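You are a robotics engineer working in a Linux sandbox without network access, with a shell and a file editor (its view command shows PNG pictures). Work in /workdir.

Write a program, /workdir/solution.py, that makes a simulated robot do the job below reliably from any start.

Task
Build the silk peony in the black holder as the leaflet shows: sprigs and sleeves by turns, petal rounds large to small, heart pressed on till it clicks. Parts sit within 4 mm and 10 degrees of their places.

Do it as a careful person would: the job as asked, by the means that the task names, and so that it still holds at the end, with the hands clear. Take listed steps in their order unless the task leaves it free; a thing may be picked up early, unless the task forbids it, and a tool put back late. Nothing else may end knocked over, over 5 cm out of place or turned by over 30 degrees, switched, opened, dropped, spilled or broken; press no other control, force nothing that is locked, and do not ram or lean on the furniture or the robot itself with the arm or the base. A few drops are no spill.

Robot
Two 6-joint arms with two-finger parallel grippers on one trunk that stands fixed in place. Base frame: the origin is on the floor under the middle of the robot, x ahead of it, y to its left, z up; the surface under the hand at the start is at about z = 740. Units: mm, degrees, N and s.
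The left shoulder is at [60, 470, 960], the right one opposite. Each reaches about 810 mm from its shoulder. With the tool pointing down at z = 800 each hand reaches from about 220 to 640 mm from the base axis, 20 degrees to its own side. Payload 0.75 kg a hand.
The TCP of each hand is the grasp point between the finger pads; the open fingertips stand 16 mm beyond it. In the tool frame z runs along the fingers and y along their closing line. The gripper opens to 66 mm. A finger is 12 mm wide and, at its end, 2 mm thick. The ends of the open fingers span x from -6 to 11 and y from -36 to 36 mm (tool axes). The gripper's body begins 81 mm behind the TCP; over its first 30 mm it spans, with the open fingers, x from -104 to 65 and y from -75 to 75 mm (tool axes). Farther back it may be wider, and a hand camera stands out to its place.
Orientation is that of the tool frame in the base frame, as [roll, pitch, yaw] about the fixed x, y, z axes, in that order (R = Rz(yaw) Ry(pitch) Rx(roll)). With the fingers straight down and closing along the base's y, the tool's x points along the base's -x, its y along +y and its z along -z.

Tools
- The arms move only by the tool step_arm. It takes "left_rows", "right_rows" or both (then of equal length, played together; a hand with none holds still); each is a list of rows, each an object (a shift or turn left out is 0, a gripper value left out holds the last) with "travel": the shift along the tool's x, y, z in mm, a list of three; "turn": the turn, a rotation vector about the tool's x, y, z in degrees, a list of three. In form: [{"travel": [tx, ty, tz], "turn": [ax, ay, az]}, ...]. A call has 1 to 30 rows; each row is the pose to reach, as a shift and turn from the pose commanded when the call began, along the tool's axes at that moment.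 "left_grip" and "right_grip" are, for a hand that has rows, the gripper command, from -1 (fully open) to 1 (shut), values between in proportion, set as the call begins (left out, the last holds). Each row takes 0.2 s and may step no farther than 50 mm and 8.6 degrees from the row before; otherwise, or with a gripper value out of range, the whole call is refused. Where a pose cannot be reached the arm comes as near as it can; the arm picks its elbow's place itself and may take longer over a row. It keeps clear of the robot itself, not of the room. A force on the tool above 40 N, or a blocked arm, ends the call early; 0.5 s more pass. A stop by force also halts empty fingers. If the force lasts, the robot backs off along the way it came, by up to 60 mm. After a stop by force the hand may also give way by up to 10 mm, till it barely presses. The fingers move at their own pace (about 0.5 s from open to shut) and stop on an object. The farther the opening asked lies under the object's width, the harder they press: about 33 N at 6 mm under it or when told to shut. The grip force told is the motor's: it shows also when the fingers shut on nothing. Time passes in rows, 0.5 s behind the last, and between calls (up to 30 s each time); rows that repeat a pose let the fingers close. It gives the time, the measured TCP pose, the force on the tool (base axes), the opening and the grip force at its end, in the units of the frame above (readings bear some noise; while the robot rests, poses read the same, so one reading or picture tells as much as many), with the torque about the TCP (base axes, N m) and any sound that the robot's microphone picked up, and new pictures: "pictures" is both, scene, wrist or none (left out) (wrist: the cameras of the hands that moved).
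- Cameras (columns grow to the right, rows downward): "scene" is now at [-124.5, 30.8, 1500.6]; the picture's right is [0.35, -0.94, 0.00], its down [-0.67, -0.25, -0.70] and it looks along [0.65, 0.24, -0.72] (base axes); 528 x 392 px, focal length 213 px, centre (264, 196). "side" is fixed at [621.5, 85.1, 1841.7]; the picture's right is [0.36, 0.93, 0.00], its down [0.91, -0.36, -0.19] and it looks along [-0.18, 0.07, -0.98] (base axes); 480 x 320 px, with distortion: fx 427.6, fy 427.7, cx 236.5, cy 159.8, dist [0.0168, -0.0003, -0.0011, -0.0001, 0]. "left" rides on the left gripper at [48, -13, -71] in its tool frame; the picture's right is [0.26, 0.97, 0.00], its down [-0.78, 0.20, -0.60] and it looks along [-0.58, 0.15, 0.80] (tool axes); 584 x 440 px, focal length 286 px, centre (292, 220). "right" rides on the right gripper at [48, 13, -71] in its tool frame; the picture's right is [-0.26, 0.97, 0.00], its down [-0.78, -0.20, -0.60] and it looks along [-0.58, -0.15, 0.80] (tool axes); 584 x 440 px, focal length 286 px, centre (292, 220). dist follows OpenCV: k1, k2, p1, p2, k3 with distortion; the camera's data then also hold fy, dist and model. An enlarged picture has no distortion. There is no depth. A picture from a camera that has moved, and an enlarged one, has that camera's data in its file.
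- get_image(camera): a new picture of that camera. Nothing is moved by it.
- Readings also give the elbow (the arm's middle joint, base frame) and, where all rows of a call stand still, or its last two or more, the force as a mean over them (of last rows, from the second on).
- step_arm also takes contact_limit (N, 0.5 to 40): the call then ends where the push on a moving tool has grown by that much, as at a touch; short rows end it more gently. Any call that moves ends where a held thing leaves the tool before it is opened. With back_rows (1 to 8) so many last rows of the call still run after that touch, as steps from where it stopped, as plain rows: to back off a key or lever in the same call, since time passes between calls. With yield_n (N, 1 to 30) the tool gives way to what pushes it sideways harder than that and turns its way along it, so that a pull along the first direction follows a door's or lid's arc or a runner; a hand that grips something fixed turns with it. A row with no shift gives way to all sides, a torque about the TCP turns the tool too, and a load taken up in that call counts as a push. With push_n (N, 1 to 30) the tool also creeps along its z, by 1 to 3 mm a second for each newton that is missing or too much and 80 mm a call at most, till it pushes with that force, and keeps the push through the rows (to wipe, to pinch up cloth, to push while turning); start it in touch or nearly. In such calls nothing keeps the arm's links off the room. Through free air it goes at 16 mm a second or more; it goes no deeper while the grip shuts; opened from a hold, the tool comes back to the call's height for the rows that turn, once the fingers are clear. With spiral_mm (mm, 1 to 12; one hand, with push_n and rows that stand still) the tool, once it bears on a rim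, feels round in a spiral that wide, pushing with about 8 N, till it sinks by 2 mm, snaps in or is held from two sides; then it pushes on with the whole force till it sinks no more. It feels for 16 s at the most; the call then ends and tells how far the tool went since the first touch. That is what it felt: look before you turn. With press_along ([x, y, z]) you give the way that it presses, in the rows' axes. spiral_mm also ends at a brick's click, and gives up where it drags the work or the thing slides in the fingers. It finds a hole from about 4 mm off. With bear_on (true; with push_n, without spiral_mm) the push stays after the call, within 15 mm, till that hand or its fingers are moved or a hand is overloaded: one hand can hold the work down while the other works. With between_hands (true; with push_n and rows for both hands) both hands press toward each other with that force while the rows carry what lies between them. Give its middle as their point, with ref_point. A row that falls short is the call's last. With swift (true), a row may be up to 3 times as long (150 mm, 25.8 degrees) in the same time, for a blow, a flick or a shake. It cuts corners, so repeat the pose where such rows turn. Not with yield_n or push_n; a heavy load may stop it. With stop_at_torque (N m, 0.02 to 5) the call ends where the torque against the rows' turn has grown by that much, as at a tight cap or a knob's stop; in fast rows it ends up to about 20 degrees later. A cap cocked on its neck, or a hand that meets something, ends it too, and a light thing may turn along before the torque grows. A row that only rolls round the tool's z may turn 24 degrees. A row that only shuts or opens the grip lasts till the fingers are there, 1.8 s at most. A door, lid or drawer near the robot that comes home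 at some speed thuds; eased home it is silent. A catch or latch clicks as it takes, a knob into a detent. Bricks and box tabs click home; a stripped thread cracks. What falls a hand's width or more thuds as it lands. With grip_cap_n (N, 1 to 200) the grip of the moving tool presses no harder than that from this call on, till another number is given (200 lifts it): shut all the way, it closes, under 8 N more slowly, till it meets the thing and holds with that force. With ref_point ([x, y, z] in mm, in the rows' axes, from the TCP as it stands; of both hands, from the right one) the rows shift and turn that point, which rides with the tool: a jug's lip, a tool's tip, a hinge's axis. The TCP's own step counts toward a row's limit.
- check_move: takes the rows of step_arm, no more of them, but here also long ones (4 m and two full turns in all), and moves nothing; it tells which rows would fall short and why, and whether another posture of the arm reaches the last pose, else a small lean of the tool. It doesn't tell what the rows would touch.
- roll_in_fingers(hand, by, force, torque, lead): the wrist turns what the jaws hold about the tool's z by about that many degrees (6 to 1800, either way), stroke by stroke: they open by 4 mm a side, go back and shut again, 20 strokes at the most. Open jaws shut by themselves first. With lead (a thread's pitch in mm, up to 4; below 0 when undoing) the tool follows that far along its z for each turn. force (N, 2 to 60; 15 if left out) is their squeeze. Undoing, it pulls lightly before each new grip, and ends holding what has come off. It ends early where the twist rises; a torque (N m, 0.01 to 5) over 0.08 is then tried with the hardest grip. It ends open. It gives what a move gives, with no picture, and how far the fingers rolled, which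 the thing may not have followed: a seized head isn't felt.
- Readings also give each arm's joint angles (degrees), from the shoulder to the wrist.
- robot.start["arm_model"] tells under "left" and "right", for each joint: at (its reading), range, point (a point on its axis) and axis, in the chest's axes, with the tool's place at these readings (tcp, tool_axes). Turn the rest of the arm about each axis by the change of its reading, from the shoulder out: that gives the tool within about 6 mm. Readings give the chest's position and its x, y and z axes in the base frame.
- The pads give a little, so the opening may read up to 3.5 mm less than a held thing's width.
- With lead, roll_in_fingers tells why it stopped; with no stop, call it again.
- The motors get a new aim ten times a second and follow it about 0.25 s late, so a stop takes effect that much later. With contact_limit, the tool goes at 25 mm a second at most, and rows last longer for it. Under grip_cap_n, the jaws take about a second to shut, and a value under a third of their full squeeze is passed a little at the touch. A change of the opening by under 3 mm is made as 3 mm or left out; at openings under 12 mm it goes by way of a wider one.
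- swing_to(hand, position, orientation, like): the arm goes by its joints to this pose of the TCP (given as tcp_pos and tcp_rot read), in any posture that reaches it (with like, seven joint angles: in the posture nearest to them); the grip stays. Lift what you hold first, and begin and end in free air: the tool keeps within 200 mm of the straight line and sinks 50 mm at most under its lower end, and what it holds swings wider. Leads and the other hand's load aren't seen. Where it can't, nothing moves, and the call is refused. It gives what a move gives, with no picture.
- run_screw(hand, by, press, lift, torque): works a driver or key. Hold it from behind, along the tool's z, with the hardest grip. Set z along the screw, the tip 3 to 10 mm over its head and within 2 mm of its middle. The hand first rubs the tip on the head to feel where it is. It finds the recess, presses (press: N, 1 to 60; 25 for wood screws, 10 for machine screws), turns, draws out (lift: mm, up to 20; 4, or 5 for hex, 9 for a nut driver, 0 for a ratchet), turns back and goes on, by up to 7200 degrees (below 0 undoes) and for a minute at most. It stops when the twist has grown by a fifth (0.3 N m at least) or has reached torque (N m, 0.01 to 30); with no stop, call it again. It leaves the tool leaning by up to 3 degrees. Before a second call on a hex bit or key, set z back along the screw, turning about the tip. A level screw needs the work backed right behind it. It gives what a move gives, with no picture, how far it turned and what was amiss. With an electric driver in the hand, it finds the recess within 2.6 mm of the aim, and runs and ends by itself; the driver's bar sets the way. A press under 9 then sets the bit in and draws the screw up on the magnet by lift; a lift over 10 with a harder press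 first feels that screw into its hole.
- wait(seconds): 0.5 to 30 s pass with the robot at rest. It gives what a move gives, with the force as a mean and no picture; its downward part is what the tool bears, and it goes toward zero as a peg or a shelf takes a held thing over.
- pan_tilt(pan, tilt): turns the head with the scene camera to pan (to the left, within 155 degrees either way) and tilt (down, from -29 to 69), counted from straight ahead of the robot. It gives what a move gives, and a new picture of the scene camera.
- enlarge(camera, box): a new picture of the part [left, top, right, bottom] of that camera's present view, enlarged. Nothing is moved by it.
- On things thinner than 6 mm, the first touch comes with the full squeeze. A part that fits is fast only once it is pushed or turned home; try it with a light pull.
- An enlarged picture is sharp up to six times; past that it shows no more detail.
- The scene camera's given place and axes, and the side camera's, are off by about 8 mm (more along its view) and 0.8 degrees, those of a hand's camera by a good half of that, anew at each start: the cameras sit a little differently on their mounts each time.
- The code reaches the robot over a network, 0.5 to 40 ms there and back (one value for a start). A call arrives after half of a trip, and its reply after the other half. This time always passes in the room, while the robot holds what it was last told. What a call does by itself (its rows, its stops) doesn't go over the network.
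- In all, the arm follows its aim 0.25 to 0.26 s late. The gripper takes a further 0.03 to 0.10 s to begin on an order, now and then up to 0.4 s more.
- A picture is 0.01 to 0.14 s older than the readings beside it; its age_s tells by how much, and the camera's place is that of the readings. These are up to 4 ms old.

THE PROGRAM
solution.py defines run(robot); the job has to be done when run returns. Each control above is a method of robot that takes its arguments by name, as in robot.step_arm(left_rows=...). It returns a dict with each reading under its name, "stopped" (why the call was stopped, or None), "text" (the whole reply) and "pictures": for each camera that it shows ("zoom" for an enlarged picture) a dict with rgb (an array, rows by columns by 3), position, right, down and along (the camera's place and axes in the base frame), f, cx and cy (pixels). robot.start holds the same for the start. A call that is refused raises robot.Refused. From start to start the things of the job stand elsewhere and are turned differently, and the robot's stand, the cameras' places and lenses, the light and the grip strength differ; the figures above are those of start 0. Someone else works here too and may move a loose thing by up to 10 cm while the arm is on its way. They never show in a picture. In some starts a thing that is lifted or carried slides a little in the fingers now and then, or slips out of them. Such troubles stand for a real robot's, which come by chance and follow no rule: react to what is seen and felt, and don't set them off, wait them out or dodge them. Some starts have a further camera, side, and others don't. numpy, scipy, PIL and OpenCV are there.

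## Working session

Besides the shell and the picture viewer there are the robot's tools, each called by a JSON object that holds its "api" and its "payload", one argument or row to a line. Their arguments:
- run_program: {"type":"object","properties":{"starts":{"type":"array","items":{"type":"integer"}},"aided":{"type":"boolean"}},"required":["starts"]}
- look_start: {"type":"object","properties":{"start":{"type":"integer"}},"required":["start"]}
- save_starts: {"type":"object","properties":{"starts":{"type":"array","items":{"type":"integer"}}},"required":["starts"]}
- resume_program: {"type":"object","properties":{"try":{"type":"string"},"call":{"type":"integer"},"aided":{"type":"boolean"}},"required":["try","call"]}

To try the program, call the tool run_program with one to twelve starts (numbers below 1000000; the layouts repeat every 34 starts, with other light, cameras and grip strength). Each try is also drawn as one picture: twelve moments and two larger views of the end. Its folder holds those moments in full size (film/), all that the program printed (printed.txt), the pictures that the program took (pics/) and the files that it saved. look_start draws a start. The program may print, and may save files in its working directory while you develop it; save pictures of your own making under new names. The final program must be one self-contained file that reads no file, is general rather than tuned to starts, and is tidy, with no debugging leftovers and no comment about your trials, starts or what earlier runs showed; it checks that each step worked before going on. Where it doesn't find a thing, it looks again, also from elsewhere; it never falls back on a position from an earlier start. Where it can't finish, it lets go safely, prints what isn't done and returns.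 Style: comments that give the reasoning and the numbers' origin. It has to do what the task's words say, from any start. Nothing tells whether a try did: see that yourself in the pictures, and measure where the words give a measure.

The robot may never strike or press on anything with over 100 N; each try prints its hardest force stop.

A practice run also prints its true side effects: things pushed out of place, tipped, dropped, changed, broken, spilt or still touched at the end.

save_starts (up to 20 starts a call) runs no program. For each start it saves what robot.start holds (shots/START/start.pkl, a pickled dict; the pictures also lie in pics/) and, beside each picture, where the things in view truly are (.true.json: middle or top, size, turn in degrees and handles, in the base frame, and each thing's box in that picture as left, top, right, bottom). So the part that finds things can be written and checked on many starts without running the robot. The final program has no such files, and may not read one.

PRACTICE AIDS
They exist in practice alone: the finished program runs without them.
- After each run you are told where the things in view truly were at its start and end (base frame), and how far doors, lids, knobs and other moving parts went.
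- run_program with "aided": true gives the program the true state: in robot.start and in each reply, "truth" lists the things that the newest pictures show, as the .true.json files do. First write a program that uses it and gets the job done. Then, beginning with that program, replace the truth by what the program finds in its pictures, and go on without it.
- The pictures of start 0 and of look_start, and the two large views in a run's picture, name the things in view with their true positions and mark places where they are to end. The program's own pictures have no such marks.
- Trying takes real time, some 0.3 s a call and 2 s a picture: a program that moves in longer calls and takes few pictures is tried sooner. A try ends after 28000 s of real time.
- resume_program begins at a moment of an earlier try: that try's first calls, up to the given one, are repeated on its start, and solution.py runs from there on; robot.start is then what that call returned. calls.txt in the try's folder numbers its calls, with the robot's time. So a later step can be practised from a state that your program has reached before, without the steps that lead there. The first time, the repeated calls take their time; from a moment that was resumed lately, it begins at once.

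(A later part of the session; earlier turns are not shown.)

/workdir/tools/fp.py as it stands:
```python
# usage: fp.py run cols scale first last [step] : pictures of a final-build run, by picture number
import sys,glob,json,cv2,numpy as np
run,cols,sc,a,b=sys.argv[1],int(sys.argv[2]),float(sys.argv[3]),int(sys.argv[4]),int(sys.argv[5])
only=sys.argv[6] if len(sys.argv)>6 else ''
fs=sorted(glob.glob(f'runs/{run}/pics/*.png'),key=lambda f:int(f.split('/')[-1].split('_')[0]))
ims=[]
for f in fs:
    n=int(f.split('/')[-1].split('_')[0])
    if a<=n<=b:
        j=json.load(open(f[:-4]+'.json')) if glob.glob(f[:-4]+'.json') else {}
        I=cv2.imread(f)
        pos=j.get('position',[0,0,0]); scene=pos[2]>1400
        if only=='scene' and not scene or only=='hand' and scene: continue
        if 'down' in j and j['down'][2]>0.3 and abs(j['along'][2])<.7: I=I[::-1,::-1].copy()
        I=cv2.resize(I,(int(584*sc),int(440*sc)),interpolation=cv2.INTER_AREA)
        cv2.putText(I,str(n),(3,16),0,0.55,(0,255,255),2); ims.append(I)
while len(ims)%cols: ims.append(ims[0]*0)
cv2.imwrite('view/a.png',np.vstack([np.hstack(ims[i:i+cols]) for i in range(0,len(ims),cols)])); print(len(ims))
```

{"api": "run_program", "payload": {
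  "starts": [339,340,341,342,343,344,345,346,347,348]
}}

```text
start 339: the program ran to its end; ended at 1790 s after 1331 calls; force stops 0; side effects: none; picture: runs/098_start339/film.png
truly, at the start (base frame, mm): stem holder middle [546.0, 120.0, 760.0], turned -103.0 degrees; flower stem middle [353.0, 162.0, 757.0], turned -180.0 degrees; leaf sprig middle [443.0, -195.0, 746.0], turned -90.0 degrees; stem sleeve middle [385.0, 59.0, 751.0], turned -64.0 degrees; leaf sprig middle [507.0, -289.0, 746.0], turned -82.0 degrees; stem sleeve middle [521.0, -127.0, 751.0], turned -86.0 degrees; leaf sprig middle [650.0, -217.0, 746.0], turned -114.0 degrees; stem sleeve middle [415.0, -324.0, 751.0], turned 69.0 degrees; calyx middle [565.0, -158.0, 746.0], turned 85.0 degrees; petal round middle [587.0, 448.0, 747.0], turned 89.0 degrees; petal round middle [468.0, 284.0, 751.0], turned -75.0 degrees; petal round middle [415.0, 465.0, 754.0], turned -39.0 degrees; petal round middle [623.0, 266.0, 754.0], turned 167.0 degrees; petal round middle [642.0, -67.0, 753.0], turned -72.0 degrees; petal round middle [433.0, -43.0, 752.0], turned 2.0 degrees; petal round middle [431.0, 62.0, 750.0], turned 79.0 degrees
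truly, at the end (base frame, mm): stem holder middle [546.0, 120.0, 760.0], turned -103.0 degrees; flower stem middle [545.0, 120.0, 868.0], turned -76.0 degrees; leaf sprig middle [546.0, 119.0, 818.0], turned -68.0 degrees; stem sleeve middle [546.0, 120.0, 832.0], turned -42.0 degrees; leaf sprig middle [545.0, 120.0, 849.0], turned 149.0 degrees; stem sleeve middle [546.0, 120.0, 863.0], turned -54.0 degrees; leaf sprig middle [546.0, 120.0, 879.0], turned -144.0 degrees; stem sleeve middle [545.0, 120.0, 893.0], turned 116.0 degrees; calyx middle [546.0, 120.0, 910.0], turned 117.0 degrees; petal round middle [545.0, 120.0, 923.0], turned 72.0 degrees; petal round middle [545.0, 120.0, 935.0], turned -58.0 degrees; petal round middle [545.0, 120.0, 945.0], turned -45.0 degrees; petal round middle [545.0, 120.0, 953.0], turned 166.0 degrees; petal round middle [545.0, 120.0, 959.0], turned -54.0 degrees; petal round middle [545.0, 120.0, 965.0], turned -8.0 degrees; petal round middle [546.0, 120.0, 971.0], turned 74.0 degrees
Trying again, since the sprig is not where it was, or stands on its head.
The peony is built, and its heart has clicked home.

start 340: the program ran to its end; ended at 1574 s after 1142 calls; force stops 0; side effects: none; picture: runs/098_start340/film.png
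truly, at the start (base frame, mm): stem holder middle [483.0, 181.0, 760.0], turned -54.0 degrees; flower stem middle [296.0, 288.0, 757.0], turned -175.0 degrees; leaf sprig middle [379.0, -153.0, 746.0], turned -90.0 degrees; stem sleeve middle [358.0, 137.0, 751.0], turned -123.0 degrees; leaf sprig middle [462.0, -119.0, 746.0], turned 79.0 degrees; stem sleeve middle [288.0, -22.0, 759.0], turned 35.0 degrees; leaf sprig middle [588.0, -137.0, 746.0], turned -90.0 degrees; stem sleeve middle [303.0, -277.0, 751.0], turned 98.0 degrees; calyx middle [399.0, -27.0, 746.0], turned -97.0 degrees; petal round middle [682.0, 514.0, 747.0], turned -161.0 degrees; petal round middle [407.0, 345.0, 751.0], turned -70.0 degrees; petal round middle [369.0, 507.0, 754.0], turned 34.0 degrees; petal round middle [569.0, 335.0, 754.0], turned -10.0 degrees; petal round middle [563.0, 24.0, 753.0], turned 1.0 degrees; petal round middle [378.0, 41.0, 752.0], turned -158.0 degrees; petal round middle [595.0, 139.0, 750.0], turned 92.0 degrees
truly, at the end (base frame, mm): stem holder middle [483.0, 181.0, 760.0], turned -54.0 degrees; flower stem middle [483.0, 181.0, 868.0], turned -73.0 degrees; leaf sprig middle [483.0, 181.0, 818.0], turned -85.0 degrees; stem sleeve middle [483.0, 182.0, 832.0], turned -107.0 degrees; leaf sprig middle [483.0, 182.0, 849.0], turned 161.0 degrees; stem sleeve middle [483.0, 181.0, 863.0], turned 70.0 degrees; leaf sprig middle [483.0, 181.0, 879.0], turned -136.0 degrees; stem sleeve middle [482.0, 181.0, 893.0], turned 109.0 degrees; calyx middle [483.0, 181.0, 910.0], turned -72.0 degrees; petal round middle [482.0, 181.0, 923.0], turned 168.0 degrees; petal round middle [483.0, 181.0, 935.0], turned -98.0 degrees; petal round middle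 [482.0, 181.0, 945.0], turned 26.0 degrees; petal round middle [483.0, 181.0, 953.0], turned -27.0 degrees; petal round middle [483.0, 181.0, 959.0], turned 8.0 degrees; petal round middle [483.0, 182.0, 965.0], turned -139.0 degrees; petal round middle [483.0, 182.0, 971.0], turned -177.0 degrees
The peony is built, and its heart has clicked home.

start 341: the program ran to its end; ended at 1730 s after 1289 calls; force stops 0; side effects: none; picture: runs/098_start341/film.png
truly, at the start (base frame, mm): stem holder middle [510.0, 136.0, 760.0], turned -111.0 degrees; flower stem middle [344.0, 223.0, 757.0], turned 177.0 degrees; leaf sprig middle [451.0, -192.0, 746.0], turned -89.0 degrees; stem sleeve middle [413.0, 84.0, 751.0], turned -35.0 degrees; leaf sprig middle [516.0, -160.0, 746.0], turned 98.0 degrees; stem sleeve middle [451.0, -75.0, 751.0], turned 2.0 degrees; leaf sprig middle [621.0, -186.0, 746.0], turned -88.0 degrees; stem sleeve middle [395.0, -293.0, 751.0], turned -55.0 degrees; calyx middle [470.0, -295.0, 746.0], turned -174.0 degrees; petal round middle [704.0, 463.0, 747.0], turned -134.0 degrees; petal round middle [473.0, 309.0, 751.0], turned -87.0 degrees; petal round middle [516.0, 472.0, 754.0], turned -66.0 degrees; petal round middle [614.0, 268.0, 754.0], turned -10.0 degrees; petal round middle [641.0, -38.0, 753.0], turned 52.0 degrees; petal round middle [445.0, 6.0, 752.0], turned -20.0 degrees; petal round middle [527.0, 14.0, 750.0], turned 42.0 degrees
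truly, at the end (base frame, mm): stem holder middle [509.0, 137.0, 760.0], turned -111.0 degrees; flower stem middle [509.0, 136.0, 868.0], turned -78.0 degrees; leaf sprig middle [509.0, 136.0, 818.0], turned -39.0 degrees; stem sleeve middle [509.0, 136.0, 832.0], turned -18.0 degrees; leaf sprig middle [509.0, 136.0, 849.0], turned 19.0 degrees; stem sleeve middle [509.0, 137.0, 863.0], turned 31.0 degrees; leaf sprig middle [509.0, 137.0, 879.0], turned -103.0 degrees; stem sleeve middle [509.0, 137.0, 893.0], turned -28.0 degrees; calyx middle [509.0, 136.0, 910.0], turned -133.0 degrees; petal round middle [509.0, 137.0, 923.0], turned -171.0 degrees; petal round middle [510.0, 136.0, 935.0], turned -104.0 degrees; petal round middle [510.0, 136.0, 945.0], turned -104.0 degrees; petal round middle [509.0, 137.0, 953.0], turned -14.0 degrees; petal round middle [509.0, 137.0, 959.0], turned 103.0 degrees; petal round middle [509.0, 137.0, 965.0], turned -69.0 degrees; petal round middle [509.0, 136.0, 971.0], turned 14.0 degrees
Trying again, since the stem did not go in.
The peony is built, and its heart has clicked home.

start 342: the program ran to its end; ended at 1645 s after 1149 calls; force stops 0; side effects: none; picture: runs/098_start342/film.png
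truly, at the start (base frame, mm): stem holder middle [520.0, 38.0, 760.0], turned 12.0 degrees; flower stem middle [299.0, 177.0, 757.0], turned -175.0 degrees; leaf sprig middle [395.0, -233.0, 746.0], turned -104.0 degrees; stem sleeve middle [289.0, -112.0, 759.0], turned 36.0 degrees; leaf sprig middle [464.0, -257.0, 746.0], turned -94.0 degrees; stem sleeve middle [330.0, -140.0, 745.0], turned 90.0 degrees; leaf sprig middle [530.0, -244.0, 746.0], turned -94.0 degrees; stem sleeve middle [322.0, -356.0, 751.0], turned 168.0 degrees; calyx middle [601.0, -247.0, 746.0], turned 167.0 degrees; petal round middle [637.0, 402.0, 747.0], turned -135.0 degrees; petal round middle [414.0, 229.0, 751.0], turned -62.0 degrees; petal round middle [399.0, 401.0, 754.0], turned 23.0 degrees; petal round middle [554.0, 214.0, 754.0], turned -7.0 degrees; petal round middle [571.0, -114.0, 753.0], turned 10.0 degrees; petal round middle [403.0, 17.0, 752.0], turned -49.0 degrees; petal round middle [450.0, -78.0, 750.0], turned 127.0 degrees
truly, at the end (base frame, mm): stem holder middle [520.0, 38.0, 760.0], turned 12.0 degrees; flower stem middle [521.0, 38.0, 868.0], turned -81.0 degrees; leaf sprig middle [520.0, 38.0, 818.0], turned -44.0 degrees; stem sleeve middle [521.0, 38.0, 832.0], turned 71.0 degrees; leaf sprig middle [521.0, 38.0, 849.0], turned 15.0 degrees; stem sleeve middle [520.0, 39.0, 863.0], turned -50.0 degrees; leaf sprig middle [521.0, 38.0, 879.0], turned -104.0 degrees; stem sleeve middle [520.0, 39.0, 893.0], turned -69.0 degrees; calyx middle [521.0, 39.0, 910.0], turned -112.0 degrees; petal round middle [520.0, 38.0, 923.0], turned -169.0 degrees; petal round middle [521.0, 39.0, 935.0], turned -41.0 degrees; petal round middle [520.0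, 38.0, 945.0], turned 23.0 degrees; petal round middle [520.0, 38.0, 953.0], turned -22.0 degrees; petal round middle [521.0, 39.0, 959.0], turned 50.0 degrees; petal round middle [520.0, 39.0, 965.0], turned -53.0 degrees; petal round middle [520.0, 38.0, 971.0], turned 173.0 degrees
Trying again, since the calyx was not gripped.
The peony is built, and its heart has clicked home.

start 343: the program ran to its end; ended at 1515 s after 1086 calls; force stops 0; side effects: none; picture: runs/098_start343/film.png
truly, at the start (base frame, mm): stem holder middle [418.0, 118.0, 760.0], turned -52.0 degrees; flower stem middle [296.0, 196.0, 757.0], turned 179.0 degrees; leaf sprig middle [389.0, -217.0, 746.0], turned -98.0 degrees; stem sleeve middle [306.0, 37.0, 751.0], turned -178.0 degrees; leaf sprig middle [461.0, -199.0, 746.0], turned -91.0 degrees; stem sleeve middle [344.0, -110.0, 745.0], turned 97.0 degrees; leaf sprig middle [608.0, -135.0, 746.0], turned -76.0 degrees; stem sleeve middle [272.0, -200.0, 751.0], turned 63.0 degrees; calyx middle [527.0, -138.0, 746.0], turned 25.0 degrees; petal round middle [640.0, 450.0, 747.0], turned -13.0 degrees; petal round middle [414.0, 275.0, 751.0], turned -69.0 degrees; petal round middle [483.0, 428.0, 754.0], turned -6.0 degrees; petal round middle [569.0, 282.0, 754.0], turned -22.0 degrees; petal round middle [563.0, 161.0, 753.0], turned 121.0 degrees; petal round middle [387.0, -30.0, 752.0], turned 49.0 degrees; petal round middle [546.0, -1.0, 750.0], turned 46.0 degrees
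truly, at the end (base frame, mm): stem holder middle [418.0, 118.0, 760.0], turned -52.0 degrees; flower stem middle [418.0, 117.0, 868.0], turned -85.0 degrees; leaf sprig middle [418.0, 117.0, 818.0], turned 161.0 degrees; stem sleeve middle [418.0, 118.0, 832.0], turned -163.0 degrees; leaf sprig middle [418.0, 118.0, 849.0], turned -110.0 degrees; stem sleeve middle [417.0, 118.0, 863.0], turned 127.0 degrees; leaf sprig middle [418.0, 118.0, 879.0], turned -57.0 degrees; stem sleeve middle [417.0, 118.0, 893.0], turned 78.0 degrees; calyx middle [418.0, 117.0, 910.0], turned 45.0 degrees; petal round middle [417.0, 118.0, 923.0], turned -58.0 degrees; petal round middle [417.0, 117.0, 935.0], turned -85.0 degrees; petal round middle [417.0, 118.0, 945.0], turned -45.0 degrees; petal round middle [417.0, 117.0, 953.0], turned -45.0 degrees; petal round middle [417.0, 117.0, 959.0], turned 171.0 degrees; petal round middle [417.0, 118.0, 965.0], turned -7.0 degrees; petal round middle [417.0, 118.0, 971.0], turned -2.0 degrees
The peony is built, and its heart has clicked home.

start 344: the program ran to its end; ended at 1462 s after 1154 calls; force stops 0; side effects: none; picture: runs/098_start344/film.png
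truly, at the start (base frame, mm): stem holder middle [424.0, 68.0, 760.0], turned 2.0 degrees; flower stem middle [297.0, 224.0, 757.0], turned 177.0 degrees; leaf sprig middle [386.0, -178.0, 746.0], turned -93.0 degrees; stem sleeve middle [320.0, 81.0, 751.0], turned 26.0 degrees; leaf sprig middle [456.0, -165.0, 746.0], turned -102.0 degrees; stem sleeve middle [264.0, -45.0, 751.0], turned 112.0 degrees; leaf sprig middle [564.0, -180.0, 746.0], turned -120.0 degrees; stem sleeve middle [343.0, -292.0, 751.0], turned 167.0 degrees; calyx middle [515.0, -287.0, 746.0], turned 101.0 degrees; petal round middle [541.0, 423.0, 747.0], turned 75.0 degrees; petal round middle [440.0, 230.0, 751.0], turned -157.0 degrees; petal round middle [351.0, 449.0, 754.0], turned 124.0 degrees; petal round middle [604.0, 208.0, 754.0], turned 1.0 degrees; petal round middle [572.0, -31.0, 753.0], turned -76.0 degrees; petal round middle [393.0, -40.0, 752.0], turned 35.0 degrees; petal round middle [537.0, 58.0, 750.0], turned 43.0 degrees
truly, at the end (base frame, mm): stem holder middle [424.0, 68.0, 760.0], turned 1.0 degrees; flower stem middle [424.0, 68.0, 868.0], turned -87.0 degrees; leaf sprig middle [424.0, 68.0, 818.0], turned -67.0 degrees; stem sleeve middle [424.0, 67.0, 863.0], turned 107.0 degrees; leaf sprig middle [424.0, 68.0, 849.0], turned -28.0 degrees; stem sleeve middle [424.0, 68.0, 832.0], turned 172.0 degrees; leaf sprig middle [424.0, 67.0, 879.0], turned -131.0 degrees; stem sleeve middle [423.0, 68.0, 893.0], turned 163.0 degrees; calyx middle [423.0, 68.0, 910.0], turned 108.0 degrees; petal round middle [423.0, 68.0, 923.0], turned 32.0 degrees; petal round middle [423.0, 68.0, 935.0], turned -170.0 degrees; petal round middle [423.0, 68.0,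 945.0], turned 125.0 degrees; petal round middle [423.0, 68.0, 953.0], turned -22.0 degrees; petal round middle [587.0, 50.0, 753.0], turned -77.0 degrees; petal round middle [536.0, 274.0, 752.0], turned 66.0 degrees; petal round middle [524.0, 175.0, 750.0], turned 53.0 degrees
Trying again, since the 70 mm petal round is not where it was, or stands on its head.
Trying again, since the 70 mm petal round cannot be reached.
Trying again, since the 70 mm petal round cannot be reached.
Trying again, since the 70 mm petal round cannot be reached.
Trying again, since the 70 mm petal round cannot be reached.
Trying again, since the 70 mm petal round cannot be reached.
Trying again, since the 70 mm petal round cannot be reached.
Trying again, since the 70 mm petal round cannot be reached.
Trying again, since the 70 mm petal round cannot be reached.
Trying again, since the 70 mm petal round cannot be reached.
Trying again, since the 70 mm petal round cannot be reached.
Not finished: the 70 mm petal round cannot be reached. Still to go on: 70 mm petal round, 56 mm petal round, 42 mm petal round, stamen, heart

start 345: the program ran to its end; ended at 1731 s after 1257 calls; force stops 0; side effects: none; picture: runs/098_start345/film.png
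truly, at the start (base frame, mm): stem holder middle [493.0, 100.0, 760.0], turned 69.0 degrees; flower stem middle [302.0, 209.0, 757.0], turned 179.0 degrees; leaf sprig middle [394.0, -190.0, 746.0], turned -90.0 degrees; stem sleeve middle [325.0, 62.0, 751.0], turned 164.0 degrees; leaf sprig middle [450.0, -192.0, 746.0], turned -94.0 degrees; stem sleeve middle [284.0, -46.0, 751.0], turned -44.0 degrees; leaf sprig middle [594.0, -199.0, 746.0], turned -70.0 degrees; stem sleeve middle [274.0, -251.0, 751.0], turned -12.0 degrees; calyx middle [419.0, -311.0, 746.0], turned -42.0 degrees; petal round middle [713.0, 428.0, 747.0], turned 82.0 degrees; petal round middle [428.0, 322.0, 751.0], turned -49.0 degrees; petal round middle [446.0, 511.0, 754.0], turned 47.0 degrees; petal round middle [590.0, 253.0, 754.0], turned -70.0 degrees; petal round middle [577.0, -48.0, 753.0], turned -75.0 degrees; petal round middle [399.0, -36.0, 752.0], turned -4.0 degrees; petal round middle [471.0, -62.0, 750.0], turned 115.0 degrees
truly, at the end (base frame, mm): stem holder middle [493.0, 100.0, 760.0], turned 69.0 degrees; flower stem middle [493.0, 100.0, 868.0], turned -79.0 degrees; leaf sprig middle [494.0, 100.0, 818.0], turned -37.0 degrees; stem sleeve middle [494.0, 100.0, 832.0], turned -180.0 degrees; leaf sprig middle [494.0, 100.0, 849.0], turned -161.0 degrees; stem sleeve middle [493.0, 100.0, 863.0], turned 14.0 degrees; leaf sprig middle [493.0, 100.0, 879.0], turned -101.0 degrees; stem sleeve middle [493.0, 100.0, 893.0], turned -4.0 degrees; petal round middle [493.0, 100.0, 923.0], turned 44.0 degrees; petal round middle [493.0, 100.0, 935.0], turned -66.0 degrees; petal round middle [493.0, 100.0, 945.0], turned -3.0 degrees; petal round middle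 [493.0, 100.0, 953.0], turned -92.0 degrees; petal round middle [494.0, 100.0, 959.0], turned -57.0 degrees; petal round middle [493.0, 100.0, 965.0], turned -3.0 degrees; petal round middle [494.0, 100.0, 971.0], turned 144.0 degrees; stamen ring middle [493.0, 100.0, 976.0], turned 29.0 degrees
Trying again, since the sprig is not where it was, or stands on its head.
Trying again, since the heart did not go in.
The peony is built, and its heart has clicked home.

start 346: the program ran to its end; ended at 1094 s after 908 calls; force stops 0; side effects: none; picture: runs/098_start346/film.png
truly, at the start (base frame, mm): stem holder middle [405.0, 145.0, 760.0], turned -88.0 degrees; flower stem middle [299.0, 229.0, 757.0], turned 175.0 degrees; leaf sprig middle [400.0, -208.0, 746.0], turned -91.0 degrees; stem sleeve middle [301.0, -14.0, 759.0], turned 137.0 degrees; leaf sprig middle [455.0, -210.0, 746.0], turned -92.0 degrees; stem sleeve middle [360.0, -101.0, 751.0], turned 137.0 degrees; leaf sprig middle [535.0, -206.0, 746.0], turned 93.0 degrees; stem sleeve middle [307.0, -314.0, 751.0], turned -56.0 degrees; calyx middle [626.0, -263.0, 746.0], turned -115.0 degrees; petal round middle [637.0, 433.0, 747.0], turned -119.0 degrees; petal round middle [426.0, 299.0, 751.0], turned -82.0 degrees; petal round middle [415.0, 444.0, 754.0], turned 31.0 degrees; petal round middle [562.0, 243.0, 754.0], turned 108.0 degrees; petal round middle [569.0, 10.0, 753.0], turned -64.0 degrees; petal round middle [385.0, -30.0, 752.0], turned 44.0 degrees; petal round middle [469.0, -31.0, 750.0], turned 49.0 degrees
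truly, at the end (base frame, mm): stem holder middle [405.0, 145.0, 760.0], turned -88.0 degrees; flower stem middle [405.0, 141.0, 868.0], turned -77.0 degrees; leaf sprig middle [406.0, 142.0, 818.0], turned -38.0 degrees; stem sleeve middle [405.0, 141.0, 832.0], turned 157.0 degrees; leaf sprig middle [405.0, 139.0, 879.0], turned 77.0 degrees; stem sleeve middle [405.0, 140.0, 863.0], turned 158.0 degrees; leaf sprig middle [405.0, 141.0, 849.0], turned -158.0 degrees; stem sleeve middle [405.0, 139.0, 893.0], turned -16.0 degrees; calyx middle [405.0, 138.0, 910.0], turned -50.0 degrees; petal round middle [477.0, 207.0, 751.0], turned -143.0 degrees; petal round middle [423.0, 304.0, 751.0], turned -86.0 degrees; petal round middle [415.0, 444.0, 754.0], turned 31.0 degrees; petal round middle [563.0, 238.0, 762.0], turned 100.0 degrees; petal round middle [591.0, 324.0, 753.0], turned -30.0 degrees; petal round middle [385.0, -30.0, 752.0], turned 44.0 degrees; petal round middle [469.0, -31.0, 750.0], turned 49.0 degrees
Trying again, since the sprig is not where it was, or stands on its head.
Trying again, since the left arm stopped short: stopped in row 14 (left hand): the held thing left the tool; the commanded pose is now the measured one.
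Trying again, since the 122 mm petal round is not where it was, or stands on its head.
Trying again, since the 122 mm petal round is not where it was, or stands on its head.
Trying again, since the 122 mm petal round cannot be reached.
Trying again, since the 122 mm petal round cannot be reached.
Trying again, since the 122 mm petal round cannot be reached.
Trying again, since the 122 mm petal round cannot be reached.
Trying again, since the 122 mm petal round cannot be reached.
Trying again, since the 122 mm petal round cannot be reached.
Trying again, since the 122 mm petal round cannot be reached.
Trying again, since the 122 mm petal round cannot be reached.
Not finished: the 122 mm petal round cannot be reached. Still to go on: 122 mm petal round, 112 mm petal round, 98 mm petal round, 84 mm petal round, 70 mm petal round, 56 mm petal round, 42 mm petal round, stamen, heart

start 347: the program ran to its end; ended at 1743 s after 1284 calls; force stops 0; side effects: none; picture: runs/098_start347/film.png
truly, at the start (base frame, mm): stem holder middle [442.0, 44.0, 760.0], turned 5.0 degrees; flower stem middle [298.0, 63.0, 757.0], turned 178.0 degrees; leaf sprig middle [399.0, -318.0, 746.0], turned -86.0 degrees; stem sleeve middle [367.0, -58.0, 751.0], turned 52.0 degrees; leaf sprig middle [464.0, -329.0, 746.0], turned -92.0 degrees; stem sleeve middle [263.0, -137.0, 751.0], turned 54.0 degrees; leaf sprig middle [557.0, -301.0, 746.0], turned -107.0 degrees; stem sleeve middle [307.0, -401.0, 751.0], turned 155.0 degrees; calyx middle [488.0, -188.0, 746.0], turned -152.0 degrees; petal round middle [645.0, 329.0, 747.0], turned 90.0 degrees; petal round middle [413.0, 195.0, 751.0], turned -65.0 degrees; petal round middle [372.0, 359.0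, 754.0], turned -57.0 degrees; petal round middle [600.0, 58.0, 754.0], turned -7.0 degrees; petal round middle [588.0, -58.0, 753.0], turned 32.0 degrees; petal round middle [386.0, -135.0, 752.0], turned 17.0 degrees; petal round middle [478.0, -68.0, 750.0], turned 67.0 degrees
truly, at the end (base frame, mm): stem holder middle [442.0, 44.0, 760.0], turned 5.0 degrees; flower stem middle [442.0, 44.0, 868.0], turned -89.0 degrees; leaf sprig middle [442.0, 44.0, 818.0], turned -55.0 degrees; leaf sprig middle [441.0, 45.0, 849.0], turned -168.0 degrees; stem sleeve middle [442.0, 44.0, 863.0], turned 96.0 degrees; leaf sprig middle [442.0, 45.0, 879.0], turned -103.0 degrees; stem sleeve middle [441.0, 45.0, 893.0], turned 172.0 degrees; calyx middle [442.0, 45.0, 910.0], turned -129.0 degrees; petal round middle [441.0, 45.0, 923.0], turned 62.0 degrees; petal round middle [442.0, 45.0, 935.0], turned -89.0 degrees; petal round middle [442.0, 45.0, 945.0], turned -40.0 degrees; petal round middle [442.0, 45.0, 953.0], turned 8.0 degrees; petal round middle [442.0, 45.0, 959.0], turned 5.0 degrees; petal round middle [441.0, 45.0, 965.0], turned 23.0 degrees; petal round middle [441.0, 45.0, 971.0], turned 48.0 degrees; stamen ring middle [441.0, 45.0, 976.0], turned -71.0 degrees
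Trying again, since the stamen did not go in.
The peony is built, and its heart has clicked home.

start 348: the program ran to its end; ended at 2000 s after 1477 calls; force stops 0; side effects: none; picture: runs/098_start348/film.png
truly, at the start (base frame, mm): stem holder middle [444.0, 97.0, 760.0], turned -90.0 degrees; flower stem middle [307.0, 166.0, 757.0], turned -177.0 degrees; leaf sprig middle [400.0, -229.0, 746.0], turned -88.0 degrees; stem sleeve middle [354.0, 83.0, 751.0], turned -136.0 degrees; leaf sprig middle [466.0, -252.0, 746.0], turned -83.0 degrees; stem sleeve middle [276.0, -135.0, 751.0], turned -177.0 degrees; leaf sprig middle [533.0, -262.0, 746.0], turned -90.0 degrees; stem sleeve middle [440.0, -377.0, 751.0], turned -49.0 degrees; calyx middle [310.0, -289.0, 754.0], turned -32.0 degrees; petal round middle [641.0, 351.0, 747.0], turned 55.0 degrees; petal round middle [426.0, 258.0, 751.0], turned -79.0 degrees; petal round middle [445.0, 405.0, 754.0], turned -29.0 degrees; petal round middle [572.0, 169.0, 754.0], turned 126.0 degrees; petal round middle [580.0, -1.0, 753.0], turned 85.0 degrees; petal round middle [388.0, -61.0, 752.0], turned 27.0 degrees; petal round middle [479.0, -14.0, 750.0], turned 89.0 degrees
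truly, at the end (base frame, mm): stem holder middle [444.0, 97.0, 760.0], turned -90.0 degrees; flower stem middle [444.0, 97.0, 868.0], turned -82.0 degrees; leaf sprig middle [444.0, 98.0, 818.0], turned 135.0 degrees; stem sleeve middle [445.0, 98.0, 832.0], turned -112.0 degrees; leaf sprig middle [444.0, 97.0, 849.0], turned -163.0 degrees; stem sleeve middle [443.0, 97.0, 863.0], turned -117.0 degrees; leaf sprig middle [444.0, 97.0, 879.0], turned -102.0 degrees; stem sleeve middle [443.0, 98.0, 893.0], turned -68.0 degrees; calyx middle [443.0, 97.0, 910.0], turned -43.0 degrees; petal round middle [443.0, 98.0, 923.0], turned 24.0 degrees; petal round middle [444.0, 98.0, 935.0], turned -93.0 degrees; petal round middle [443.0, 98.0, 945.0], turned -64.0 degrees; petal round middle [444.0, 98.0, 953.0], turned 172.0 degrees; petal round middle [443.0, 98.0, 959.0], turned 117.0 degrees; petal round middle [444.0, 98.0, 965.0], turned 12.0 degrees; petal round middle [444.0, 97.0, 971.0], turned 84.0 degrees
Trying again, since the sleeve did not go in.
Trying again, since the underside of the stamen is not in sight.
Trying again, since the underside of the stamen is not in sight.
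Trying again, since the underside of the stamen is not in sight.
Trying again, since the underside of the stamen is not in sight.
The peony is built, and its heart has clicked home.
```

```bash
cd /workdir; for s in 344 346; do ls runs/098_start$s/pics | grep png | sed 's/_.*//' | sort -n | tail -150 | head -75 | tr '\n' ' '; echo; done; python3 - <<'E'
import cv2,numpy as np
ims=[cv2.imread(f'runs/098_start{s}/film.png')[600:,:640] for s in (344,346)]
cv2.imwrite('view/b.png',np.hstack(ims))
E
```

```text
741 765 767 786 789 826 829 831 847 851 872 875 877 897 900 926 929 931 950 953 981 984 986 1003 1006 1032 1035 1037 1044 1045 1046 1047 1048 1049 1050 1051 1052 1053 1054 1058 1065 1066 1067 1068 1069 1070 1071 1072 1073 1074 1079 1080 1081 1082 1083 1084 1085 1086 1087 1088 1093 1094 1095 1096 1097 1098 1099 1100 1101 1102 1107 1108 1109 1110 1111 
520 543 546 561 564 587 590 592 615 617 633 636 672 675 677 704 706 724 727 756 759 761 777 778 779 780 781 782 783 784 785 786 787 790 792 799 800 801 802 803 804 805 806 807 808 809 812 814 821 822 823 824 825 826 827 828 829 830 831 834 842 843 844 845 846 847 848 849 850 851 856 857 858 859 860 
```

View /workdir/view/b.png

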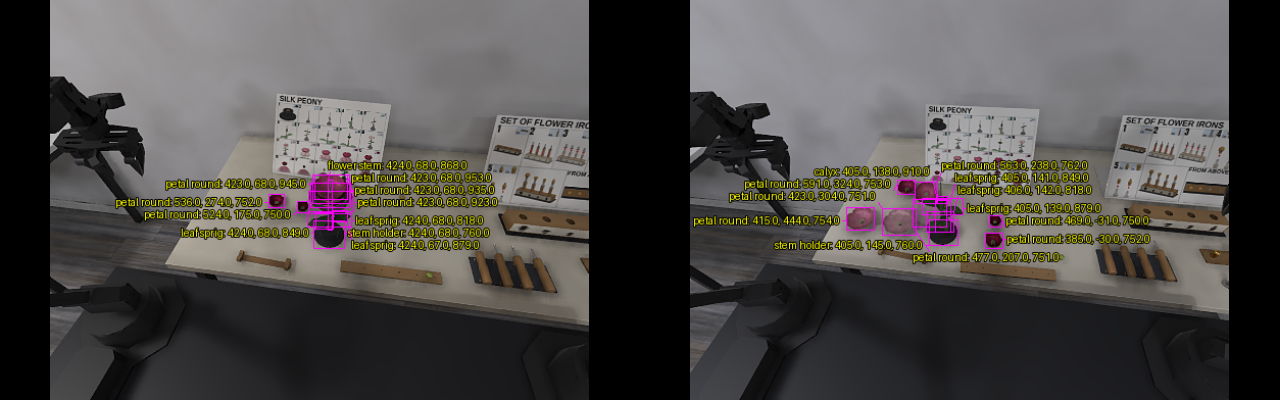

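```bash
cd /workdir; python3 tools/fp.py 098_start346 5 0.55 759 834 hand; cp view/a.png view/b.png; python3 - <<'E'
import cv2,numpy as np
ims=[cv2.imread(f'runs/098_start346/pics/{n}_zoom.png') for n in (784,785,829)]
a=np.hstack(ims); b=cv2.imread('view/b.png'); w=max(a.shape[1],b.shape[1])
pad=lambda i:np.pad(i,((0,0),(0,w-i.shape[1]),(0,0)))
cv2.imwrite('view/b.png',np.vstack([pad(b),pad(a)]))
E
python3 tools/fp.py 098_start344 5 0.55 1032 1058
```

```text
10
15
```

View /workdir/view/b.png

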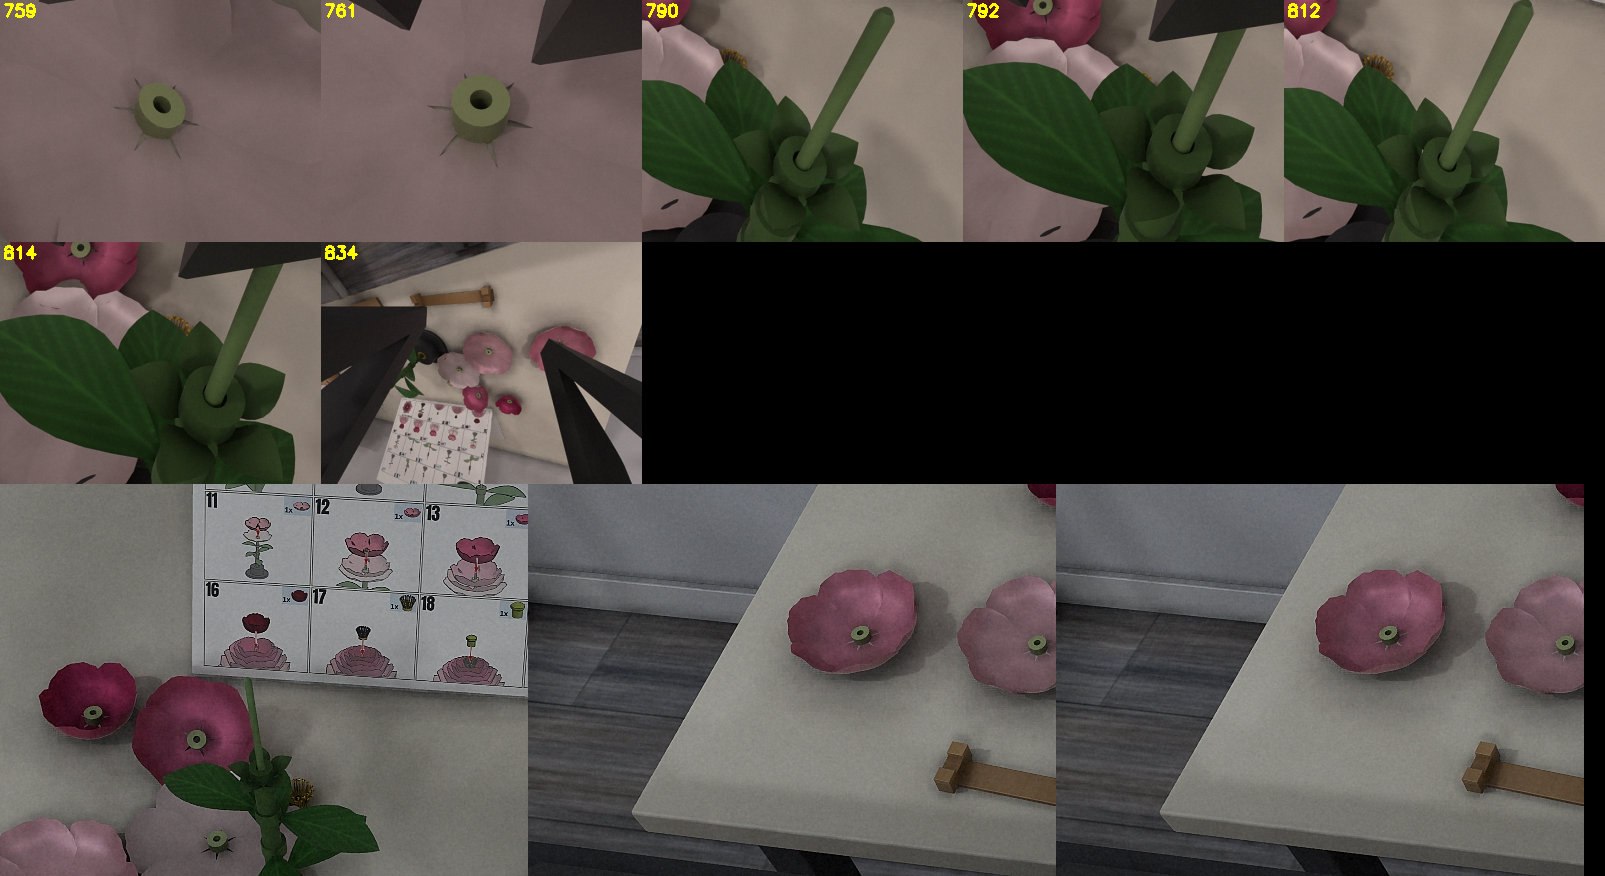

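View /workdir/view/a.png

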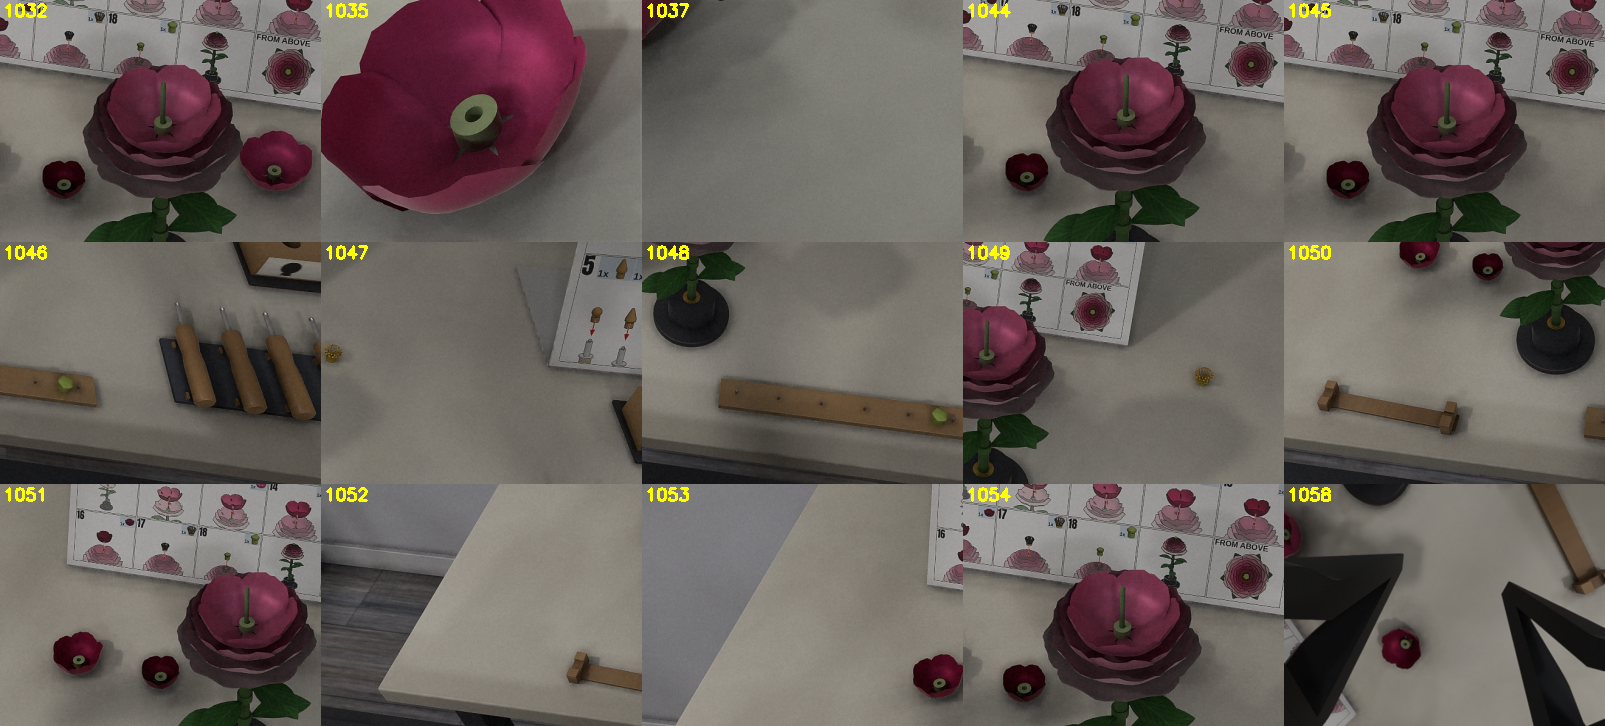

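```bash
cd /workdir; cat /tmp/a320.py | head -40; cat tools/env.py | head -30; sed -n '/^class Survey/,$p' src/30_survey.py; grep -n "def study_poses" -A22 src/40_calibrate.py
```

```text
exec(open('/workdir/tools/state.py').read().split("if sys.argv[0]")[0])
import json,os
def log(*a): pass
def pic(n):
    d=json.load(open(f'/workdir/runs/093_start320/pics/{n}.json')); d['rgb']=cv2.imread(f'/workdir/runs/093_start320/pics/{n}.png')[...,::-1].copy(); return d
P=[pic(f'{n}_zoom') for n in range(945,953)]; told=told_pose(P[0])
start=pickle.load(open('/workdir/shots/14/start.pkl','rb'))
B=Florist(Still(start)); tiles=[View(p,*told) for p in P]; B.white=table_colour(tiles)
S=Survey(tiles,B.white); truth={122:(727,352),112:(468,183),98:(473,340),84:(625,211),70:(588,311),56:(540,256),42:(584,-143)}
R=[p for p in S.parts if p.width]; rays=[tiles[0].pixel(p.top) for p in R]
def f(v):
    V=View(P[0],told[0]+v[:3],turn(v[3:])@told[1]); return np.r_[np.ravel([V.on_level(px,747.5)[:2]-truth[p.width] for p,px in zip(R,rays)]),v/[8,8,8,.8,.8,.8]*0.5]
v=least_squares(f,np.zeros(6)).x; B.scene=told[0]+v[:3],turn(v[3:])@told[1]
B.done=5; B.tip=np.array([489,13,TIP]); B.ring=at_height(B.tip,780); B.parts=[Part('holder',B.ring)]
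B.survey([View(p,*B.scene) for p in P])
if __name__=='__main__':
  print([(str(p),p.top.round().tolist(),round(p.yaw)) for p in B.parts])
  p=B.find('sprig')[0]; H=B.heights(p); arm=B.left
  print('grasps',[(round(g.yaw),g.tilt) for g in itertools.islice(B.grasps(arm,p,H),12)],'threading',B.threading_grasp(p))
  print('fixed near',np.unique(B.room.fixed[B.room.chart.index(np.concatenate([circle(p.top,r) for r in (0,5,10,20,30)]))]))
  for skew in range(-40,41,10):
    row=[]
    for tilt in (0,10,18,24,30,37,43):
        g=Grasp(p,p.yaw-180+skew,tilt); j=arm.solve(g.tcp,g.axes)
        if j is None: row.append('   --      '); continue
        row.append('%4.1f/%4.0f/%2.0f'%(H.gap(g.tcp + finger_points(g.opening + 1) @ g.axes.T, exact=True),H.gap(arm_points(arm,j,BODY))[0],j[1]))
    print(round(p.yaw-180+skew),*row)
import sys,glob; sys.path.insert(0,'/workdir/tools')
from data import *
for f in sorted(glob.glob('/workdir/src/[0-9]*.py')): exec(compile(open(f).read(),f,'exec'))
np.set_printoptions(precision=2, suppress=True, linewidth=200)
def log(*a): print(*a)
def truths(D):
    T={}
    for r in D:
        for x in r:
            if isinstance(x,dict):
                for t in x.get('truth',[]): T[(t['name'],tuple(t['centre']))]=t
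    return list(T.values())
class Survey:
    """The parts that the pictures of one eye show, found by colour and shape on a 1 mm chart of the table."""

    def __init__(self, views, white, flower=None):
        self.chart = chart = Chart((190, -570), (890, 680), TABLE + 7)
        self.eye = views[0].place
        rgb, self.seen = chart.draw(views)
        self.colours = colours = Colours(rgb, white)
        if flower is not None:
            self.seen &= ~chart.outline(flower, self.eye)
        # The leaflets show flowers too. They, and the wall, are bright and bluer than the table.
        paper = self.seen & (colours.blue - colours.red > 0.075) & (colours.strength < 0.25) & (colours.light > -0.45)
        self.paper = np.zeros(chart.shape, bool)
        for cells in blobs(~grown(~paper, 1), 5000):
            self.paper[tuple(cells.T)] = True
        self.paper = ndimage.binary_fill_holes(~grown(~grown(self.paper, 25), 22))
        self.open = self.seen & ~self.paper
        self.green = colours["green"] & self.open
        self.parts = []
        for find in (self.find_rounds, self.find_holder, self.find_sprigs, self.find_stem, self.find_small):
            self.parts += find()

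    def point(self, cell, z):
        """The point at height z that appears in this cell."""
        way = self.chart.point(cell) - self.eye
        return self.eye + way * (z - self.eye[2]) / way[2]

    def hides(self, part):
        """Whether a part that was not found would be out of sight, or partly so, where it last stood."""
        outline = self.chart.outline(cylinder(part.top, 20, TABLE, part.top[2]), self.eye)
        found = any(other.kind == part.kind and norm(other.top - part.top) < 25 for other in self.parts)
        return not found and not self.seen[outline].all()

    def find_rounds(self):
        """Pale green hubs in pink. The width is taken across the line of sight, where the cup's height does not add."""
        colours, chart, rounds = self.colours, self.chart, []
        around, hubs = mean_over(colours["pink"], disc(18, 12)), colours["lime"] | colours["green"]
        for cells in blobs(self.green, 400):        # a hub covers 160 cells; the tip of a leaf between two cups is in pink, too
            hubs[tuple(cells.T)] = False
        score = mean_over(hubs, disc(6.5)) * (around > 0.6) * self.open
        for cell in peaks(score, 0.3, 25):
            top = self.point(cell, TABLE + HUB_HEIGHT["round"])
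            pink = np.median(colours.red[chart.index(circle(top, 16))])
            away = azimuth_of(top - self.eye)
            cup = ndimage.label(~grown(~grown(colours.red > min(0.5 * pink, 0.45), 2), 2))[0]
            cells = np.argwhere(cup == np.bincount(cup[chart.index(circle(top, 16))], minlength=2)[1:].argmax() + 1) - cell
            along, across = cells @ heading(away)[:2], cells @ heading(away + 90)[:2]
            across = across[abs(along - 10) < 16]
            if len(across):
                width = 2 * min(-across.min(), across.max()) if abs(across.min() + across.max()) > 20 else np.ptp(across)
                width = min(CUP_RED, key=lambda w: abs(w + 2 - width) / 10 + abs(np.log((abs(pink) + 0.1) / (CUP_RED[w] + 0.1))) / 0.2)
                rounds.append(Part("round", top, width=width))
        return rounds

    def find_holder(self):
        """The brass ring in black."""
        colours = self.colours
        black = (colours.light < -0.8) & (colours.strength < 0.25)
        score = mean_over(colours["gold"], disc(11.5, 6)) * (mean_over(black, disc(28, 16)) > 0.7) * self.open
        return [Part("holder", self.point(cell, TABLE + 40)) for cell in peaks(score, 0.25, 50)[:1]]

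    def find_sprigs(self):
        """Two leaves, about 60 by 30 mm each, that stand out from what is round them."""
        shape = np.zeros((161, 161), np.uint8)
        for column in (42, 118):
            cv2.ellipse(shape, (column, 80), (29, 13), 0, 0, 360, 1, -1)
        kernel = shape / shape.sum()
        band = grown(shape > 0, 11) & ~grown(shape > 0, 5)
        kernel = (kernel - 0.7 * band / band.sum()).astype(np.float32)
        yaws = np.arange(0, 180, 4.0)
        kernels = [ndimage.rotate(kernel, yaw - 90, reshape=False, order=1) for yaw in yaws]
        scores = np.array([cv2.filter2D(self.green.astype(np.float32), -1, turned) for turned in kernels])
        sprigs = []
        for row, column in peaks(scores.max(0), 0.62, 24):
            best = scores[:, row, column].argmax()
            if (np.pad(self.green, 80)[row:row + 161, column:column + 161] * kernels[best]).sum() > 0.6:    # leaves not yet taken
                sprigs.append(Part("sprig", self.point((row, column), TABLE + 7) + 1.5 * UP, yaws[best]))
                for middle, radius, top in sprigs[-1].discs():
                    self.green &= ~self.chart.outline(cylinder(middle, radius + 4, TABLE, top), self.eye)
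        return sprigs

    def find_stem(self):
        """The one long green thing. Its thick foot counts as its hub."""
        thin = self.open & (self.colours.red < -0.1) & (self.colours.blue < -0.1) & grown(self.green, 12)
        for cells in blobs(grown(thin, 4), 1500):
            way = np.linalg.svd(cells - cells.mean(0), full_matrices=False)[2][0]
            along = cells @ way
            if np.ptp(along) > 170 and (cells @ [way[1], -way[0]]).std() < 7:
                if along.mean() < (along.min() + along.max()) / 2:
                    way, along = -way, -along
                end = self.point(cells.mean(0) + way * (along.max() - 4 - along.mean()), STEM_REST)
                stem = Part("stem", end - np.r_[way, 0] * HUB_HEIGHT["stem"])
                stem.axis = -np.r_[way, 0]
                for middle, radius, top in stem.discs():
                    self.green &= ~self.chart.outline(cylinder(middle, radius + 3, top - 12, top), self.eye)
                return [stem]
        return []

    def find_small(self):
        colours, found = self.colours, []
        free = self.open & ~grown(colours["pink"] & (colours.strength > 0.15), 3)
        for part in self.parts:
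            if part.kind in ("round", "holder"):
                free &= ~self.chart.outline(cylinder(part.top, 16, TABLE, part.top[2]), self.eye)
        for kind, mask in (("stamen", colours["gold"]), ("heart", colours["lime"] & (colours.strength > 0.4))):
            score = mean_over(mask & free, disc(9))
            for cell in peaks(score, 0.35, 30)[:1]:
                found.append(Part(kind, at_height(self.point(cell, TABLE + 10), TABLE + HUB_HEIGHT[kind])))
                self.green &= ~self.chart.outline(circle(self.chart.point(cell), 10))
        for cells in blobs(~grown(~(self.green & free), 1), 70):
            kind = "calyx" if np.linalg.svd(cells - cells.mean(0), compute_uv=False)[1] / np.sqrt(len(cells)) > 4.6 else "sleeve"
            height = HUB_HEIGHT[kind]
            found.append(Part(kind, at_height(self.point(cells.mean(0), TABLE + height / 2), TABLE + height)))
        return found


57:def study_poses(arm, marks, count):
58-    """Joint angles, as unlike each other as can be, that point the camera at the marks from well above the things."""
59-    found, sight = [], arm.mount[1] @ unit([0, -0.25, 1])
60-    for mark, swing, tilt, cant, distance in itertools.product(marks, (-70, -35, 0, 35, 70), (-20, -5, 10), (-18, 0, 18), (210, 330)):
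61-        axes = lean(azimuth_of(mark - SHOULDER[arm.side]) + swing, tilt) @ turn([cant, 0, 0])
62-        tcp = mark - axes @ (sight * distance + arm.mount[0])
63-        joints, hull = arm.solve(tcp, axes), tcp + np.r_[BODY, [PAD]] @ axes.T
64-        if (joints is not None and 30 < joints[2] < 140 and abs(joints[3]) < 70 and joints[4] > 25 and (axes @ sight)[2] < -0.8
65-                and hull[:, 0].max() < 570 and hull[:, 2].min() > TABLE + 85 and tcp[0] > 260):
66-            found.append(joints)
67-    found = np.array(found)
68-    scaled, chosen = found / found.std(0), [0]
69-    while len(chosen) < count:
70-        chosen.append(norm(scaled[:, None] - scaled[chosen]).min(1).argmax())
71-    rest, tour = list(found[chosen]), [arm.joints()]
72-    while rest:
73-        tour.append(rest.pop(norm(np.array(rest) - tour[-1]).argmin()))
74-    return tour[1:]
75-
76-
77-def table_colour(views):
78-    """Most of the middle of the table is bare."""
79-    drawn = [Chart((340, -250), (640, 450), TABLE, 8).draw([view]) for view in views]
```

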